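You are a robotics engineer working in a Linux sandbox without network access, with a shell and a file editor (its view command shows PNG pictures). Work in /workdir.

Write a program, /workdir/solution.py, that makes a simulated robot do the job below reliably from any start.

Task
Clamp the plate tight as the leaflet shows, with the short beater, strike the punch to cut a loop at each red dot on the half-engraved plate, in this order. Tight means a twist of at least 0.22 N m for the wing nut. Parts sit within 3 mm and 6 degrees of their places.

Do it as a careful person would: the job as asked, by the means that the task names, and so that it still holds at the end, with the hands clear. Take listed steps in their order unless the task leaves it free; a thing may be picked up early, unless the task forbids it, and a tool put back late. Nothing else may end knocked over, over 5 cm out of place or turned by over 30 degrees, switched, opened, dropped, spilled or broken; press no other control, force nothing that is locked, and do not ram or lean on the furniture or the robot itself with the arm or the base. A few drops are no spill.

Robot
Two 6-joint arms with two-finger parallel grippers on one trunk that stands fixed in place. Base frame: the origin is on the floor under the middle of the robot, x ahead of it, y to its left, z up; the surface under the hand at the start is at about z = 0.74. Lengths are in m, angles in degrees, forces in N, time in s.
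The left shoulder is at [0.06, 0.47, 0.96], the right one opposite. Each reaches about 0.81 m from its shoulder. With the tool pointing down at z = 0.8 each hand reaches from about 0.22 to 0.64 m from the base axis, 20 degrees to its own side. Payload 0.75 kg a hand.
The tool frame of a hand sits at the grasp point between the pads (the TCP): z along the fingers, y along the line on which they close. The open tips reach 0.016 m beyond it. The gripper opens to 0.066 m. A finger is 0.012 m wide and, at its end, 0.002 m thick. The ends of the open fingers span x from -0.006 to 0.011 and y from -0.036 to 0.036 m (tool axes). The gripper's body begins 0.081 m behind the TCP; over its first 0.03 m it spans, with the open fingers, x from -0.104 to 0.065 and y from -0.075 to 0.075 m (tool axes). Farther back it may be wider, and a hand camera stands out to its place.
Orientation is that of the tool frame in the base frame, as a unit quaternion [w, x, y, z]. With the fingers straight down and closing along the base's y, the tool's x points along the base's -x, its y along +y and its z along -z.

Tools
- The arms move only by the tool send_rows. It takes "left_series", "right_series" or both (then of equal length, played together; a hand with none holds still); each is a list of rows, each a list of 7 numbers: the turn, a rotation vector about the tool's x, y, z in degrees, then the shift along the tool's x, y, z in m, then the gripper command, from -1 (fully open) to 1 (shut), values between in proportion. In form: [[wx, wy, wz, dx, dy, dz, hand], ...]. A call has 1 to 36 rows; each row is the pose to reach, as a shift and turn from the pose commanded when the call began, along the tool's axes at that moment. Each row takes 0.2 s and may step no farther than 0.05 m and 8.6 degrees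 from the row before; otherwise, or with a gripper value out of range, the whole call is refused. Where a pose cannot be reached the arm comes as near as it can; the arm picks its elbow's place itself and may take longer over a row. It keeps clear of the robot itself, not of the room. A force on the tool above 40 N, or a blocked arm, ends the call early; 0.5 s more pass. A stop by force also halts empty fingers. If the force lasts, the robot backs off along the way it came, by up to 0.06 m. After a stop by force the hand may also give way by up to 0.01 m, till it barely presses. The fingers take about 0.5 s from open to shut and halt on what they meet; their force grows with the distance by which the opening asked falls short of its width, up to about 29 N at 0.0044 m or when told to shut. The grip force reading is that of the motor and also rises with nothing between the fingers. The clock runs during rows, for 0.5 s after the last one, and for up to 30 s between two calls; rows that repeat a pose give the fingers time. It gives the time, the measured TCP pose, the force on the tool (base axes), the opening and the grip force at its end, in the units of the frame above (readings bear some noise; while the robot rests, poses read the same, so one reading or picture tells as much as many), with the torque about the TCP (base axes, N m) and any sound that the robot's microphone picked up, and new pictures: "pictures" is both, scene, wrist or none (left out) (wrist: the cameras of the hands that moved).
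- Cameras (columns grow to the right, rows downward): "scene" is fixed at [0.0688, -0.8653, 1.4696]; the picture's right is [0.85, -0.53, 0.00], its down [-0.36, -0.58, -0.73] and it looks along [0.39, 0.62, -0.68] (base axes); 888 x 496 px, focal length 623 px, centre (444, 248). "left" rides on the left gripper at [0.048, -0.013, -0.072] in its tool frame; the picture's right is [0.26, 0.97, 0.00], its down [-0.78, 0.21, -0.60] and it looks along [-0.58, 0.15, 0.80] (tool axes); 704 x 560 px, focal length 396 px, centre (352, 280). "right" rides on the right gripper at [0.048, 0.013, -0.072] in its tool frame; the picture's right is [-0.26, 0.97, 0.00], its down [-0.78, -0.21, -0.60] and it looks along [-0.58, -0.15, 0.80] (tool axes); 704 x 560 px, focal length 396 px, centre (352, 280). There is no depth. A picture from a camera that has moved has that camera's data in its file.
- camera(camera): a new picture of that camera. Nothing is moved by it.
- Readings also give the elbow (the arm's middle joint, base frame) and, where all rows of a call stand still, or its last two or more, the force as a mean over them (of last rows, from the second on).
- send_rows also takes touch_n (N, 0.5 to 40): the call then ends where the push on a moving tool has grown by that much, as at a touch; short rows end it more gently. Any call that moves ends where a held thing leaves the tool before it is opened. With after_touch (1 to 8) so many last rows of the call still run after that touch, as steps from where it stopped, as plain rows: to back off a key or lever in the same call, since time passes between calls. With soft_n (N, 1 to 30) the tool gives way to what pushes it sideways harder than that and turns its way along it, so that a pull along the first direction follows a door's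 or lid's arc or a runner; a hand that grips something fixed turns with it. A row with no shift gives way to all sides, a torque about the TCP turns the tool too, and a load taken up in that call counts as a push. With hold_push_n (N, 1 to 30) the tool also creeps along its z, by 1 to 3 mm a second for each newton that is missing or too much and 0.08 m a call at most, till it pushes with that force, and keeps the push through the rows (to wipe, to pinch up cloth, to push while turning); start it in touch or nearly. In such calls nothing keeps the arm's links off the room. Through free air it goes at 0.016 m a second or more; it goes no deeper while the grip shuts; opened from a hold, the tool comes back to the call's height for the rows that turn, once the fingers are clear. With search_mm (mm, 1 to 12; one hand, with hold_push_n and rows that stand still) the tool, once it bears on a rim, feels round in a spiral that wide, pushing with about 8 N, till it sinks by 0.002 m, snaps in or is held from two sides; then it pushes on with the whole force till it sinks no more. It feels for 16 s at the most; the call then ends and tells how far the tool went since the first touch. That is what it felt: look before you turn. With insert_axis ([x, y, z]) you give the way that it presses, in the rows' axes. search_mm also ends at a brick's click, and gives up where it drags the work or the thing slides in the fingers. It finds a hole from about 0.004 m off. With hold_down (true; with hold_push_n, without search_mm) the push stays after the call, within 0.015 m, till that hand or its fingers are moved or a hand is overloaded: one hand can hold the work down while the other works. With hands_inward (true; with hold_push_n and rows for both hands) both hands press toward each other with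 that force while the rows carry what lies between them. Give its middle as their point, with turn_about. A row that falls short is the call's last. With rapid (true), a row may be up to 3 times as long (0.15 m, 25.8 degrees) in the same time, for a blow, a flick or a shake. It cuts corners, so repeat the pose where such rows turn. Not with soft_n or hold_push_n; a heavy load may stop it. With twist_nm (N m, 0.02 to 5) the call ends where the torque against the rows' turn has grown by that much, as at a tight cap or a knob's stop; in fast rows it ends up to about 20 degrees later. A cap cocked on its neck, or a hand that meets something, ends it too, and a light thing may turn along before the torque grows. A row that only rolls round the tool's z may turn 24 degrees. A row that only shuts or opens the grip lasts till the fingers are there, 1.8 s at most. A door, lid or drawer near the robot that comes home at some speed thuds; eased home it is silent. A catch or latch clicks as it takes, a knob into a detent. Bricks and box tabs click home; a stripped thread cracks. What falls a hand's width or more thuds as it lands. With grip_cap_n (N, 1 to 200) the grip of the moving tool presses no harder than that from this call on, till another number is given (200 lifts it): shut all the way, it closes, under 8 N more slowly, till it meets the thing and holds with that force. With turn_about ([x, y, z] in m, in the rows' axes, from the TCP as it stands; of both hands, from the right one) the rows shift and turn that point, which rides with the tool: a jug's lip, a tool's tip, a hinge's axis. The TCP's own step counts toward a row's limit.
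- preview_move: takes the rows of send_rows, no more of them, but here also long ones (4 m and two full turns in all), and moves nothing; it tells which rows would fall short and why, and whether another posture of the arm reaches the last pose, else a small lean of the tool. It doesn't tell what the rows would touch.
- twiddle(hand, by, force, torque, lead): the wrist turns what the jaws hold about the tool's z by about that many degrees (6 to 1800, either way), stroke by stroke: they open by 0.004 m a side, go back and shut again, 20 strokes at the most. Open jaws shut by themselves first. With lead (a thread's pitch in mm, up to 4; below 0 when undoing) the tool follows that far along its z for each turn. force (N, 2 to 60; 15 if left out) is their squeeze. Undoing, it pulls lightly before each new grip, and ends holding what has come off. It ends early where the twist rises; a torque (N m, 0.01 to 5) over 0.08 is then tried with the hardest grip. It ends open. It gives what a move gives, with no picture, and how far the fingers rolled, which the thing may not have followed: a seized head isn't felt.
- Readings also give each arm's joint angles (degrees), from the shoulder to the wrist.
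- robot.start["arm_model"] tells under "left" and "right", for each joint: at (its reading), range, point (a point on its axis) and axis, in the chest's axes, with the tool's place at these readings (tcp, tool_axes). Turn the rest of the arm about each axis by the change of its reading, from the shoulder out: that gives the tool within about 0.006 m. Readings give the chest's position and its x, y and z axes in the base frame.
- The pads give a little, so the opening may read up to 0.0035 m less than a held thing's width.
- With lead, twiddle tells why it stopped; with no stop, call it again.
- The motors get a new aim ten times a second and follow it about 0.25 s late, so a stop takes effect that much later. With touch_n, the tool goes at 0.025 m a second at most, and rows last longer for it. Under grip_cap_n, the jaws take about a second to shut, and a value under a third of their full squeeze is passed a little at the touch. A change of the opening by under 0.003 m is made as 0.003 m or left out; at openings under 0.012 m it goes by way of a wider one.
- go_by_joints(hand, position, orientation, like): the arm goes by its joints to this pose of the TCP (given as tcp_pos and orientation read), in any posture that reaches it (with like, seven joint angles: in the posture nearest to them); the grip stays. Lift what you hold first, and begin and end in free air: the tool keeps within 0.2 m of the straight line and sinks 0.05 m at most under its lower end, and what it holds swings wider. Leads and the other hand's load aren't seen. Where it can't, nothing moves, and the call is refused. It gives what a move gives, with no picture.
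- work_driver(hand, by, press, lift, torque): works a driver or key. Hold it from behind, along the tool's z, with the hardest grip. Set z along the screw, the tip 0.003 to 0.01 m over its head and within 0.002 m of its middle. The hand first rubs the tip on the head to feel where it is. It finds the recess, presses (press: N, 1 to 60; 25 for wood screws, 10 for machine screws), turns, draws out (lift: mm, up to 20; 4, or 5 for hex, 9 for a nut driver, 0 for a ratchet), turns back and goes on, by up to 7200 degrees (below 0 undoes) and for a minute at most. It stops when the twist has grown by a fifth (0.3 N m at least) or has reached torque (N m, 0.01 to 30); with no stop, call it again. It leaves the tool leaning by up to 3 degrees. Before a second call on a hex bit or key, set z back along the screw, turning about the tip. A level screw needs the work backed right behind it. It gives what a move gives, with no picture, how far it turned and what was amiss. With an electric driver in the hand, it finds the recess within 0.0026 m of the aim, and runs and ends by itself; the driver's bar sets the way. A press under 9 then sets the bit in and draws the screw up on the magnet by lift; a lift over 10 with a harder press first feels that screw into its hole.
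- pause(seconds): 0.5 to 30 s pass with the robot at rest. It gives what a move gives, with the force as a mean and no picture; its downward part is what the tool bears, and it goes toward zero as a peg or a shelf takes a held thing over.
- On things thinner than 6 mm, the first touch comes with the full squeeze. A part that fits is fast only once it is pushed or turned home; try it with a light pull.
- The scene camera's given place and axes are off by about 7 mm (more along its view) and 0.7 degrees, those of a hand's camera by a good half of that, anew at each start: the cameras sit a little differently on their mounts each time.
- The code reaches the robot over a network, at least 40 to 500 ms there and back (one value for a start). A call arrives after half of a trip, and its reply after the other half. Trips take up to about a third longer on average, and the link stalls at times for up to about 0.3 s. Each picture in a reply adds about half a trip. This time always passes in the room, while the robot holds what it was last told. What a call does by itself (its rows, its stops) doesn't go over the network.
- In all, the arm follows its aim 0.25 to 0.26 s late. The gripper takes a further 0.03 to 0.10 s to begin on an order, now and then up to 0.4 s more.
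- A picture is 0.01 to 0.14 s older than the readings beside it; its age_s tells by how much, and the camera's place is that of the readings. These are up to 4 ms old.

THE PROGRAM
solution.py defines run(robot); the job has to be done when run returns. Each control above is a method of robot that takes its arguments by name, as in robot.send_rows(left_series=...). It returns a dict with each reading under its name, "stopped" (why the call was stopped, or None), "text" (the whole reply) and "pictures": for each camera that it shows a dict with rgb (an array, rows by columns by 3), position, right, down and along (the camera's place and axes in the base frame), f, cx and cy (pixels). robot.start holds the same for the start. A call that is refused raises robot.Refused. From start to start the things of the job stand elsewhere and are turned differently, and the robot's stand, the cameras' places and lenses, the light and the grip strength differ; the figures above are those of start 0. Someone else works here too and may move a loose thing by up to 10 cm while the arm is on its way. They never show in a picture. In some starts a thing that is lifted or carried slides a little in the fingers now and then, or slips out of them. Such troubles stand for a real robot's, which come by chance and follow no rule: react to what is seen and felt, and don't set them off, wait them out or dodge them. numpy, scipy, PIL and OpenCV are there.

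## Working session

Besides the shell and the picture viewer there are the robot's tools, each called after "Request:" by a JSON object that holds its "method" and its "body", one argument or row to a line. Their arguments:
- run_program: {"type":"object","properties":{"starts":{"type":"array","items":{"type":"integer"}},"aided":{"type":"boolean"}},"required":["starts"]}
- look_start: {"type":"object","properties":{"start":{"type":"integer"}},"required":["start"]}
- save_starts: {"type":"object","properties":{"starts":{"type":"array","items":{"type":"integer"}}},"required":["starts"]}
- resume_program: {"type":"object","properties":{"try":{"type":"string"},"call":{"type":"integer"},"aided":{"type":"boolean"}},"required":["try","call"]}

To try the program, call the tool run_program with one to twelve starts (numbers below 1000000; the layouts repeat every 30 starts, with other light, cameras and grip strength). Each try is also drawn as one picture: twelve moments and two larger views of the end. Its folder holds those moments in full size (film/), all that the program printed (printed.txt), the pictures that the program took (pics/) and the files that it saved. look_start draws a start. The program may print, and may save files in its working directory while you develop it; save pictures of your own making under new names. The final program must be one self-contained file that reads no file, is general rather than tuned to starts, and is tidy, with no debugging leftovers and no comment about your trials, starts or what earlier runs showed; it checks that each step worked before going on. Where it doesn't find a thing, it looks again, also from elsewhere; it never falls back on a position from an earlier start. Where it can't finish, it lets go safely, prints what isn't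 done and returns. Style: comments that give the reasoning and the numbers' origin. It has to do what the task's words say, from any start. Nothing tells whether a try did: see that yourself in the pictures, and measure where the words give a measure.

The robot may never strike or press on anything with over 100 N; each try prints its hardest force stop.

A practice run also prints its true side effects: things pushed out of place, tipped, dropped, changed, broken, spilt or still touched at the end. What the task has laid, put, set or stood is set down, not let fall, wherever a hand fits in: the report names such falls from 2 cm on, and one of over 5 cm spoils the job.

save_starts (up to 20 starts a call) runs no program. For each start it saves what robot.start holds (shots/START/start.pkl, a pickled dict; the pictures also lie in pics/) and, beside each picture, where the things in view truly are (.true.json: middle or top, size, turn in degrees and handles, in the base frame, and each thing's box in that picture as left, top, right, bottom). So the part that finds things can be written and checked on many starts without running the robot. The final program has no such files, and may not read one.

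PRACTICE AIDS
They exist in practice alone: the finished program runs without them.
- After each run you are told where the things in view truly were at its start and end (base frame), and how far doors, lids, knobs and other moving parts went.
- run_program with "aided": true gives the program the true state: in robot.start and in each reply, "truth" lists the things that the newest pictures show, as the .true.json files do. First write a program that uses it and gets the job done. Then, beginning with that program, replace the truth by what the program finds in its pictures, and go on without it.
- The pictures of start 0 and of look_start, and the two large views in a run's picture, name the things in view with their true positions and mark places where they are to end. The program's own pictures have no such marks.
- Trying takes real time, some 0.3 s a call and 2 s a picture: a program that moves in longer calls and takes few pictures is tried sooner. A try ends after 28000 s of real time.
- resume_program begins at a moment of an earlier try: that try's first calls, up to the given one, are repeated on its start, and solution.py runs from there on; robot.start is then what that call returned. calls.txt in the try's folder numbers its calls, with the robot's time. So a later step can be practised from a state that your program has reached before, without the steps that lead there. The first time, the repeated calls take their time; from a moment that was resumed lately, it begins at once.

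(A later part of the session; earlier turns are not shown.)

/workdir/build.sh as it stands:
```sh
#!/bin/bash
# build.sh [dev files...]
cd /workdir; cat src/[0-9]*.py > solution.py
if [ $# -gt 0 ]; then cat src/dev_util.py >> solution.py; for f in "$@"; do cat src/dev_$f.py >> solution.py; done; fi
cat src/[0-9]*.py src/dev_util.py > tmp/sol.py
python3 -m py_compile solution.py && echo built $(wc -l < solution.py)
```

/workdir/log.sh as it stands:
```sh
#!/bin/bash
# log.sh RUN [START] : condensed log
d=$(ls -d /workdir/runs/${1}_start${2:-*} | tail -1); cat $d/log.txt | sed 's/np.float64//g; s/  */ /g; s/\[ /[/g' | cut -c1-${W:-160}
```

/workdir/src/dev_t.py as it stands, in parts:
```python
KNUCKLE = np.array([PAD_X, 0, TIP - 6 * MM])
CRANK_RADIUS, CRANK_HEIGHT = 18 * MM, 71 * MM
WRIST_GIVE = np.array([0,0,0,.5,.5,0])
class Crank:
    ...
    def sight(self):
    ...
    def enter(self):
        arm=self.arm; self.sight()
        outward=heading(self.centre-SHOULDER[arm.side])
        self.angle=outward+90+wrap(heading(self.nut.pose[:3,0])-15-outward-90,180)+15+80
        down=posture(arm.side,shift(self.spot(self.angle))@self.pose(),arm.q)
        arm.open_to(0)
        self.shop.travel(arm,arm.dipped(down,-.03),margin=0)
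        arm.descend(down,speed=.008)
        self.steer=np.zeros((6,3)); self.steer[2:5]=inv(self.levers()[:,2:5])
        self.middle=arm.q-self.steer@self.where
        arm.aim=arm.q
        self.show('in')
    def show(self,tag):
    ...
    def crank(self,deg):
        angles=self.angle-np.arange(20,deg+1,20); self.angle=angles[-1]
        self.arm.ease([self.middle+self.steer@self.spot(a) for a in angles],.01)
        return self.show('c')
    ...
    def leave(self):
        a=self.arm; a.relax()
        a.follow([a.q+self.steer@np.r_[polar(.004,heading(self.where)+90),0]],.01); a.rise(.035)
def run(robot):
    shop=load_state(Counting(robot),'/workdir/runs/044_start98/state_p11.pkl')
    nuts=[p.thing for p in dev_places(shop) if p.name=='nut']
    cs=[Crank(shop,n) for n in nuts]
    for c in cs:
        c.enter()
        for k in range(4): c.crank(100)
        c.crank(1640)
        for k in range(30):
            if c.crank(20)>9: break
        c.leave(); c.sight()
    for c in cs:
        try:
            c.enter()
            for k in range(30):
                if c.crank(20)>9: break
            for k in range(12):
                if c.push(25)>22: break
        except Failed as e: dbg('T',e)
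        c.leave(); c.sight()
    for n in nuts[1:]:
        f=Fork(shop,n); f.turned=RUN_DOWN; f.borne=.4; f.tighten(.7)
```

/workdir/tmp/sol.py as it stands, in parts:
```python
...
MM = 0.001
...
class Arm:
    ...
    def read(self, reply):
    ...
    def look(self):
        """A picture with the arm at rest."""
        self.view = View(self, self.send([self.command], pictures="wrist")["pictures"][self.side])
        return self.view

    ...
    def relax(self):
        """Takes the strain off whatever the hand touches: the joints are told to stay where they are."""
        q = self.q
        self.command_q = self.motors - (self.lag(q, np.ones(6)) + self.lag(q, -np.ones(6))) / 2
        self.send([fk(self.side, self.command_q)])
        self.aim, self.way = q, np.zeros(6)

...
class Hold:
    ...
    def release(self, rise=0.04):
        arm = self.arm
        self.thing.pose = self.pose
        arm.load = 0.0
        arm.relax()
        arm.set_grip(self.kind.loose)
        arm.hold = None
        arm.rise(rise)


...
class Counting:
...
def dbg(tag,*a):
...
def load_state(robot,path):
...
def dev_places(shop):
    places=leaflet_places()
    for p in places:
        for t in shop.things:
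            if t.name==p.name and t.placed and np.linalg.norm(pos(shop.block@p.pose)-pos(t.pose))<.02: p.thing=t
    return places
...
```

Request:
{"method": "resume_program", "body": {
  "try": "runs/044_start98",
  "call": 582,
  "aided": true
}}

```text
start 98: the program crashed; ended at 1183 s after 27 calls; force stops 1, the hardest at 51 N; side effects: chase nut is still touched; picture: runs/049_start98/film.png
truly, at the start (base frame, m): round anvil middle [0.535, 0.466, 0.749], turned 71.0 degrees; leather ring middle [0.573, 0.285, 0.749], turned -89.0 degrees; half-engraved plate middle [0.365, 0.32, 0.754], turned 20.0 degrees; heel post middle [0.439, -0.238, 0.76], turned -141.0 degrees; clamp strap middle [0.512, -0.205, 0.746], turned 96.0 degrees; heel post middle [0.556, -0.138, 0.76], turned 20.0 degrees; clamp strap middle [0.651, -0.105, 0.746], turned 11.0 degrees; heel post middle [0.404, -0.302, 0.76], turned -26.0 degrees; clamp strap middle [0.596, -0.268, 0.746], turned -91.0 degrees; wing nut middle [0.334, -0.197, 0.747], turned 66.0 degrees; wing nut middle [0.343, -0.086, 0.747], turned -81.0 degrees; wing nut middle [0.659, -0.258, 0.747], turned -88.0 degrees; short beater middle [0.533, -0.459, 0.762], turned -138.0 degrees
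truly, at the end (base frame, m): leather ring middle [0.506, 0.039, 0.779], turned -115.0 degrees; half-engraved plate middle [0.505, 0.04, 0.796], turned -91.0 degrees; heel post middle [0.64, 0.04, 0.79], turned 136.0 degrees; clamp strap middle [0.451, 0.133, 0.816], turned -59.0 degrees; heel post middle [0.438, -0.077, 0.79], turned 30.0 degrees; clamp strap middle [0.612, 0.039, 0.816], turned -1.0 degrees; heel post middle [0.437, 0.157, 0.79], turned -60.0 degrees; clamp strap middle [0.451, -0.053, 0.816], turned -119.0 degrees; wing nut middle [0.613, 0.04, 0.842], turned -29.0 degrees; wing nut middle [0.451, 0.134, 0.842], turned -30.0 degrees; short beater middle [0.533, -0.459, 0.762], turned -138.0 degrees; teal punch middle [0.74, 0.399, 0.806], turned -115.0 degrees; punch stand middle [0.742, 0.401, 0.761], turned -115.0 degrees; leaflet middle [0.832, -0.054, 0.873], turned -93.0 degrees
Traceback (most recent call last):
  File "solution.py", line 2648, in run
    for k in range(4): c.crank(100)
                       ~~~~~~~^^^^^
  File "solution.py", line 2632, in crank
    self.arm.ease([self.middle+self.steer@self.spot(a) for a in angles],.01)
    ~~~~~~~~~~~~~^^^^^^^^^^^^^^^^^^^^^^^^^^^^^^^^^^^^^^^^^^^^^^^^^^^^^^^^^^^
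  File "solution.py", line 743, in ease
    self.drive(self.aim, path, speed, **options)
    ~~~~~~~~~~^^^^^^^^^^^^^^^^^^^^^^^^^^^^^^^^^^
  File "solution.py", line 728, in drive
    self.send(poses[1:] + poses[-1:] * hold, **options)
    ~~~~~~~~~^^^^^^^^^^^^^^^^^^^^^^^^^^^^^^^^^^^^^^^^^^
  File "solution.py", line 695, in send
    raise trouble(self.reply["stopped"])
<run_path>.Stopped: stopped in row 5 (left hand): the force on the tool passed its limit at 51 N (the readings are from after the stop); the commanded pose is now the measured one
```

```bash
cd /workdir; W=150 ./log.sh 049 | cut -d' ' -f3-
```

```text
crank left 36 [-38.03 57.6 43.46 0. 42.94 -0. ]
crank left 0 [-40.81 39.55 70.34 0. 70.11 -0. ]
crank right 0 [46.94 52.85 45.26 0. 81.89 -0. ]
see nut m0.93/113 [108.12 0.68 60.56] 111.5 [107.8 2.7 45.6] y0.0 t0 #80
in 191 th -170.4 r 19.9 z 0.9 e [0.14 0.32 -1.22 -0.28 0.71 0.53] F 3.6 8.7 read -2.4 -1.6 -2.8 M -0.05
c 91 th 116.6 r 15.1 z -3.1 e [0.68 0.04 -0.21 0.15 -0.52 0.33] F 4.4 -5.2 read 0.6 0.8 -3.1 M 0.07
c -8 th 20.5 r 16.7 z -2.8 e [-0.98 -0.17 0.08 -0.89 -0.95 -0.27] F 17.0 -16.1 read 9.3 -0.3 -5.8 M -0.06
c -108 th 31.0 r 14.4 z -3.7 e [-2.25 -0.5 0.61 -0.47 0.02 -0.57] F 3.0 -9.1 read 12.8 -5.6 -0.4 M 0.13
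c -208 th 147.6 r 19.2 z -9.3 e [0.03 -0.51 -0.05 0.3 0.17 0.09] F 4.5 1.0 read -2.5 -13.6 -0.3 M -0.09
c -1848 th 26.0 r 19.5 z -11.9 e [-1.99 -0.84 -0.14 -0.06 -0.43 -1.27] F 5.8 0.9 read 11.4 -4.4 -3.6 M -0.08
c -1868 th 27.0 r 18.9 z -12.0 e [-2.16 -1.03 0.38 -0.42 -0.82 -1.28] F 13.5 -5.3 read 23.0 1.8 1.0 M 0.18
see nut m0.91/99 [107.75 0.62 60.14] 150.3 [107.8 0.7 45.6] y-1.0 t0 #81
see nut m0.93/87 [-53.91 93.46 59.83] 120.5 [-53.9 93.6 45.6] y-59.0 t0 #82
in 200 th -166.6 r 19.2 z -2.2 e [0.04 -0.25 -0.7 -0.15 0.26 0.17] F 1.2 2.7 read -10.2 -6.3 0.3 M -0.22
c 100 th 120.6 r 13.7 z 2.5 e [0.61 -0.45 0.54 0.65 -0.58 -0.02] F 7.7 -3.8 read 8.4 -12.2 -2.9 M 0.08
c 0 th 37.3 r 8.7 z 1.7 e [0.55 -0.46 0.23 -0.38 -3.71 -0.63] F 35.5 0.1 read 28.3 8.0 -20.6 M -0.01
```

```bash
cd /workdir; python3 - <<'E'
s=open('src/dev_t.py').read()
s=s[:s.index('def run(robot)')]
s=s.replace("18 * MM, 71 * MM","22 * MM, 71 * MM").replace("        arm.aim=arm.q\n","        arm.relax()\n")
s+='''
def run(robot):
    shop=load_state(Counting(robot),'/workdir/runs/044_start98/state_p11.pkl')
    nuts=[p.thing for p in dev_places(shop) if p.name=='nut']
    for n in nuts[1::-1]:
        c=Crank(shop,n)
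        try:
            c.enter()
            for k in range(24):
                if c.crank(20)>25: break
                if k%6==5: dbg('pic',c.arm.look())
        except Failed as e: dbg('T',e)
        c.leave(); c.sight()
'''
open('src/dev_t.py','w').write(s)
E
./build.sh t
```

```text
built 2654
```

Request:
{"method": "resume_program", "body": {
  "try": "runs/044_start98",
  "call": 582
}}

```text
start 98: the program ran to its end; ended at 1194 s after 62 calls; force stops 0; side effects: none; picture: runs/050_start98/film.png
truly, at the start (base frame, m): round anvil middle [0.535, 0.466, 0.749], turned 71.0 degrees; leather ring middle [0.573, 0.285, 0.749], turned -89.0 degrees; half-engraved plate middle [0.365, 0.32, 0.754], turned 20.0 degrees; heel post middle [0.439, -0.238, 0.76], turned -141.0 degrees; clamp strap middle [0.512, -0.205, 0.746], turned 96.0 degrees; heel post middle [0.556, -0.138, 0.76], turned 20.0 degrees; clamp strap middle [0.651, -0.105, 0.746], turned 11.0 degrees; heel post middle [0.404, -0.302, 0.76], turned -26.0 degrees; clamp strap middle [0.596, -0.268, 0.746], turned -91.0 degrees; wing nut middle [0.334, -0.197, 0.747], turned 66.0 degrees; wing nut middle [0.343, -0.086, 0.747], turned -81.0 degrees; wing nut middle [0.659, -0.258, 0.747], turned -88.0 degrees; short beater middle [0.533, -0.459, 0.762], turned -138.0 degrees
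truly, at the end (base frame, m): leather ring middle [0.506, 0.039, 0.779], turned -115.0 degrees; half-engraved plate middle [0.505, 0.04, 0.796], turned -91.0 degrees; heel post middle [0.64, 0.04, 0.79], turned 136.0 degrees; clamp strap middle [0.451, 0.133, 0.816], turned -59.0 degrees; clamp strap middle [0.612, 0.041, 0.816], turned 0.0 degrees; heel post middle [0.437, 0.157, 0.79], turned -60.0 degrees; clamp strap middle [0.451, -0.053, 0.816], turned -119.0 degrees; wing nut middle [0.613, 0.04, 0.842], turned -144.0 degrees; wing nut middle [0.451, 0.134, 0.842], turned -36.0 degrees; short beater middle [0.533, -0.459, 0.762], turned -138.0 degrees; leaflet middle [0.832, -0.054, 0.873], turned -93.0 degrees; teal punch middle [0.74, 0.399, 0.806], turned -115.0 degrees; punch stand middle [0.742, 0.401, 0.761], turned -115.0 degrees
```

```bash
cd /workdir; W=150 ./log.sh 050 | cut -d' ' -f3-
```

```text
crank left 0 [-40.81 39.55 70.34 0. 70.11 -0. ]
see nut m0.92/93 [-53.94 93.1 60.27] -59.51 #80
in 200 th -157.9 r 22.6 z 1.4 e [0.16 1.26 0.62 -0.03 0.15 0.13] F 1.2 0.9 read -4.9 -2.4 2.3 M -0.10
c 180 th -178.7 r 22.6 z 0.5 e [0.17 1.29 0.04 0.15 -0.14 0.14] F 0.2 -2.0 read 4.9 5.4 0.7 M 0.15
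c 160 th 162.9 r 22.6 z 0.5 e [0.18 1.29 -0.06 0.3 -0.01 0.13] F 2.7 -1.4 read 2.2 2.9 0.7 M 0.06
c 140 th 142.2 r 23.4 z 1.3 e [0.17 1.3 -0.05 0.3 -0.4 0.16] F 2.5 -4.2 read -0.2 -0.9 0.7 M -0.00
c 120 th 122.5 r 20.8 z 1.4 e [0.18 1.29 -0.14 0.33 0.28 0.07] F 2.7 3.3 read -0.6 4.3 -0.9 M 0.02
c 100 th 109.1 r 20.0 z 1.0 e [0.41 1.28 -0.33 0.51 0.19 0.04] F 4.0 3.9 read -1.4 6.3 -1.4 M 0.05
c 80 th 88.4 r 19.1 z 1.1 e [0.41 1.32 -0.53 0.47 0.27 0.07] F 1.7 5.2 read -2.8 5.5 -2.9 M -0.02
pic #81
c 60 th 76.5 r 17.5 z 1.1 e [0.45 1.34 -0.61 0.88 -0.47 -0.12] F 8.9 5.1 read 7.0 -0.8 0.4 M 0.13
c 40 th 57.1 r 14.0 z 1.2 e [0.65 1.36 -0.67 0.77 -0.83 -0.27] F 9.8 5.8 read 4.2 3.8 -3.3 M 0.02
c 20 th 43.5 r 11.4 z 0.9 e [0.76 1.44 -0.85 0.45 -1.73 -0.5 ] F 16.6 4.4 read 9.9 6.6 -9.8 M -0.11
c 0 th 39.0 r 10.0 z 0.4 e [0.47 1.5 -0.98 0.33 -2.98 -0.87] F 28.2 5.3 read 36.4 9.2 -11.0 M 0.08
see nut m0.84/91 [-54.3 92.99 60.09] -35.84 #82
crank left 36 [-38.03 57.6 43.46 0. 42.94 -0. ]
see nut m0.89/103 [108.38 0.47 60.13] -68.71 #83
in 191 th -167.7 r 22.4 z -4.0 e [0.16 1.41 0.62 -0.15 0.52 0.12] F 3.5 5.5 read 8.3 6.7 -0.2 M 0.22
c 171 th 170.9 r 22.4 z 0.1 e [0.16 1.46 -0.12 0.22 0.08 0.33] F 2.9 -0.9 read -1.7 -2.7 2.0 M -0.05
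c 151 th 148.0 r 22.2 z 1.7 e [0.17 1.47 0.01 0.04 -0.09 0.23] F 0.3 -1.1 read -2.3 -9.3 2.4 M -0.12
c 131 th 133.6 r 21.8 z 3.4 e [0.4 1.49 0.09 0.15 -0.17 0.47] F 2.2 -2.0 read 2.3 -3.4 2.3 M 0.05
c 111 th 121.3 r 21.6 z -1.0 e [0.58 1.47 -0.84 0.17 0.53 0.25] F 0.9 6.0 read -3.2 11.9 -0.5 M -0.01
c 91 th 99.1 r 19.8 z 2.0 e [0.39 1.52 -0.5 0.53 0.1 -0.02] F 6.6 4.6 read -5.7 7.3 0.4 M 0.03
c 71 th 77.8 r 18.6 z 2.9 e [0.22 1.54 -0.42 0.36 -0.16 -0.04] F 5.8 3.3 read -6.5 3.4 -0.3 M -0.02
pic #84
c 51 th 55.5 r 17.2 z 3.7 e [-0.03 1.55 -0.35 0.25 -0.23 -0.08] F 4.9 3.9 read -5.9 -0.1 -0.2 M -0.03
c 31 th 28.7 r 14.4 z 5.2 e [-0.1 1.53 -0.14 0.01 -0.36 0.05] F 4.5 1.5 read -0.5 0.2 1.2 M 0.07
c 11 th 15.2 r 16.2 z 5.3 e [-0.42 1.55 -0.06 -1.19 -0.86 0.6 ] F 16.5 -23.1 read 4.7 -0.6 -0.6 M 0.03
c -8 th 2.5 r 19.5 z 8.1 e [-1. 1.52 0.25 -0.4 -0.51 -0.43] F 10.4 -4.9 read 1.4 -5.3 -2.8 M -0.12
c -28 th 1.0 r 20.6 z 7.8 e [-1.45 1.57 0.07 -0.36 -0.31 -0.66] F 9.0 -5.7 read 4.0 -5.7 -6.3 M -0.23
c -48 th 1.6 r 20.6 z 7.5 e [-1.71 1.6 0. -1.18 -0.21 -0.27] F 22.7 -25.6 read 3.9 -7.4 -3.6 M -0.21
pic #85
c -68 th -30.8 r 14.8 z 7.5 e [-1.26 1.65 0.01 0.6 -0.03 -0.82] F -15.5 4.4 read 5.1 7.8 1.3 M 0.05
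c -88 th -38.9 r 13.0 z 8.2 e [-1.18 1.64 0.07 -0.89 0.59 -0.24] F 21.4 -10.0 read 5.4 -0.5 2.3 M -0.01
c -108 th -50.1 r 9.3 z 9.2 e [-1.25 1.67 0.4 -0.64 0.46 -0.24] F 14.4 -3.8 read 5.1 1.6 -0.0 M 0.04
c -128 th -109.1 r 6.4 z 9.1 e [-1.1 1.65 0.95 -0.05 -0.64 -0.55] F -7.4 3.5 read -5.7 7.2 0.2 M -0.05
c -148 th -163.5 r 10.4 z 5.8 e [-0.8 1.7 0.36 -0.21 -0.16 -0.17] F -3.4 1.6 read -7.9 -0.8 -0.1 M -0.06
c -168 th -163.7 r 20.5 z 7.8 e [0.08 1.71 0.75 0.34 -0.44 -0.18] F -1.6 -7.1 read -8.6 -5.6 0.7 M -0.17
pic #86
c -188 th 169.0 r 20.5 z 4.2 e [0.1 1.71 -0. -0.16 0.19 0.54] F -0.9 3.1 read -4.5 -6.5 1.7 M -0.08
c -208 th 146.2 r 22.0 z 3.1 e [0.1 1.71 -0.27 0.04 0.17 0.46] F 0.9 1.8 read -1.3 -9.3 2.4 M -0.07
c -228 th 124.5 r 22.1 z 6.6 e [0.08 1.73 0.17 0.27 -0.28 0.03] F 4.4 -2.6 read 2.3 -8.3 1.4 M 0.02
c -248 th 109.5 r 22.4 z 3.6 e [0.24 1.74 -0.64 0.03 0.51 0.31] F -2.2 5.3 read -5.1 9.3 -0.7 M -0.04
c -268 th 95.0 r 19.9 z 5.4 e [0.37 1.74 -0.42 0.11 0.12 0.13] F 0.6 1.9 read -5.5 6.1 -1.2 M -0.04
c -288 th 72.2 r 18.2 z 7.5 e [0.14 1.75 -0.14 0.54 -0.06 -0.09] F 6.5 6.8 read -7.4 2.5 -0.5 M -0.04
pic #87
see nut m0.95/134 [108.06 0.62 59.35] 36.23 #88
```

```bash
cd /workdir; wc -l src/*.py; cat build.sh; ls runs | tail -20
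```

```text
   199 src/10_kin.py
   189 src/20_shapes.py
   222 src/30_vision.py
   204 src/40_arm.py
   120 src/50_calib.py
   197 src/55_search.py
   240 src/60_plan.py
    48 src/65_places.py
   197 src/70_shop.py
   243 src/75_handle.py
   110 src/78_build.py
   150 src/80_screw.py
   309 src/85_strike.py
    40 src/90_run.py
     5 src/dev_a.py
     5 src/dev_b.py
    19 src/dev_c.py
    24 src/dev_close.py
    16 src/dev_d.py
    25 src/dev_e.py
    13 src/dev_f.py
    20 src/dev_g.py
    17 src/dev_h.py
    15 src/dev_r.py
    33 src/dev_survey.py
    79 src/dev_t.py
   107 src/dev_util.py
  2846 total
#!/bin/bash
# build.sh [dev files...]
cd /workdir; cat src/[0-9]*.py > solution.py
if [ $# -gt 0 ]; then cat src/dev_util.py >> solution.py; for f in "$@"; do cat src/dev_$f.py >> solution.py; done; fi
cat src/[0-9]*.py src/dev_util.py > tmp/sol.py
python3 -m py_compile solution.py && echo built $(wc -l < solution.py)
042_start1
043_start1
044_start100
044_start103
044_start104
044_start107
044_start113
044_start116
044_start90
044_start92
044_start93
044_start94
044_start97
044_start98
045_start97
046_start98
047_start98
048_start98
049_start98
050_start98
```

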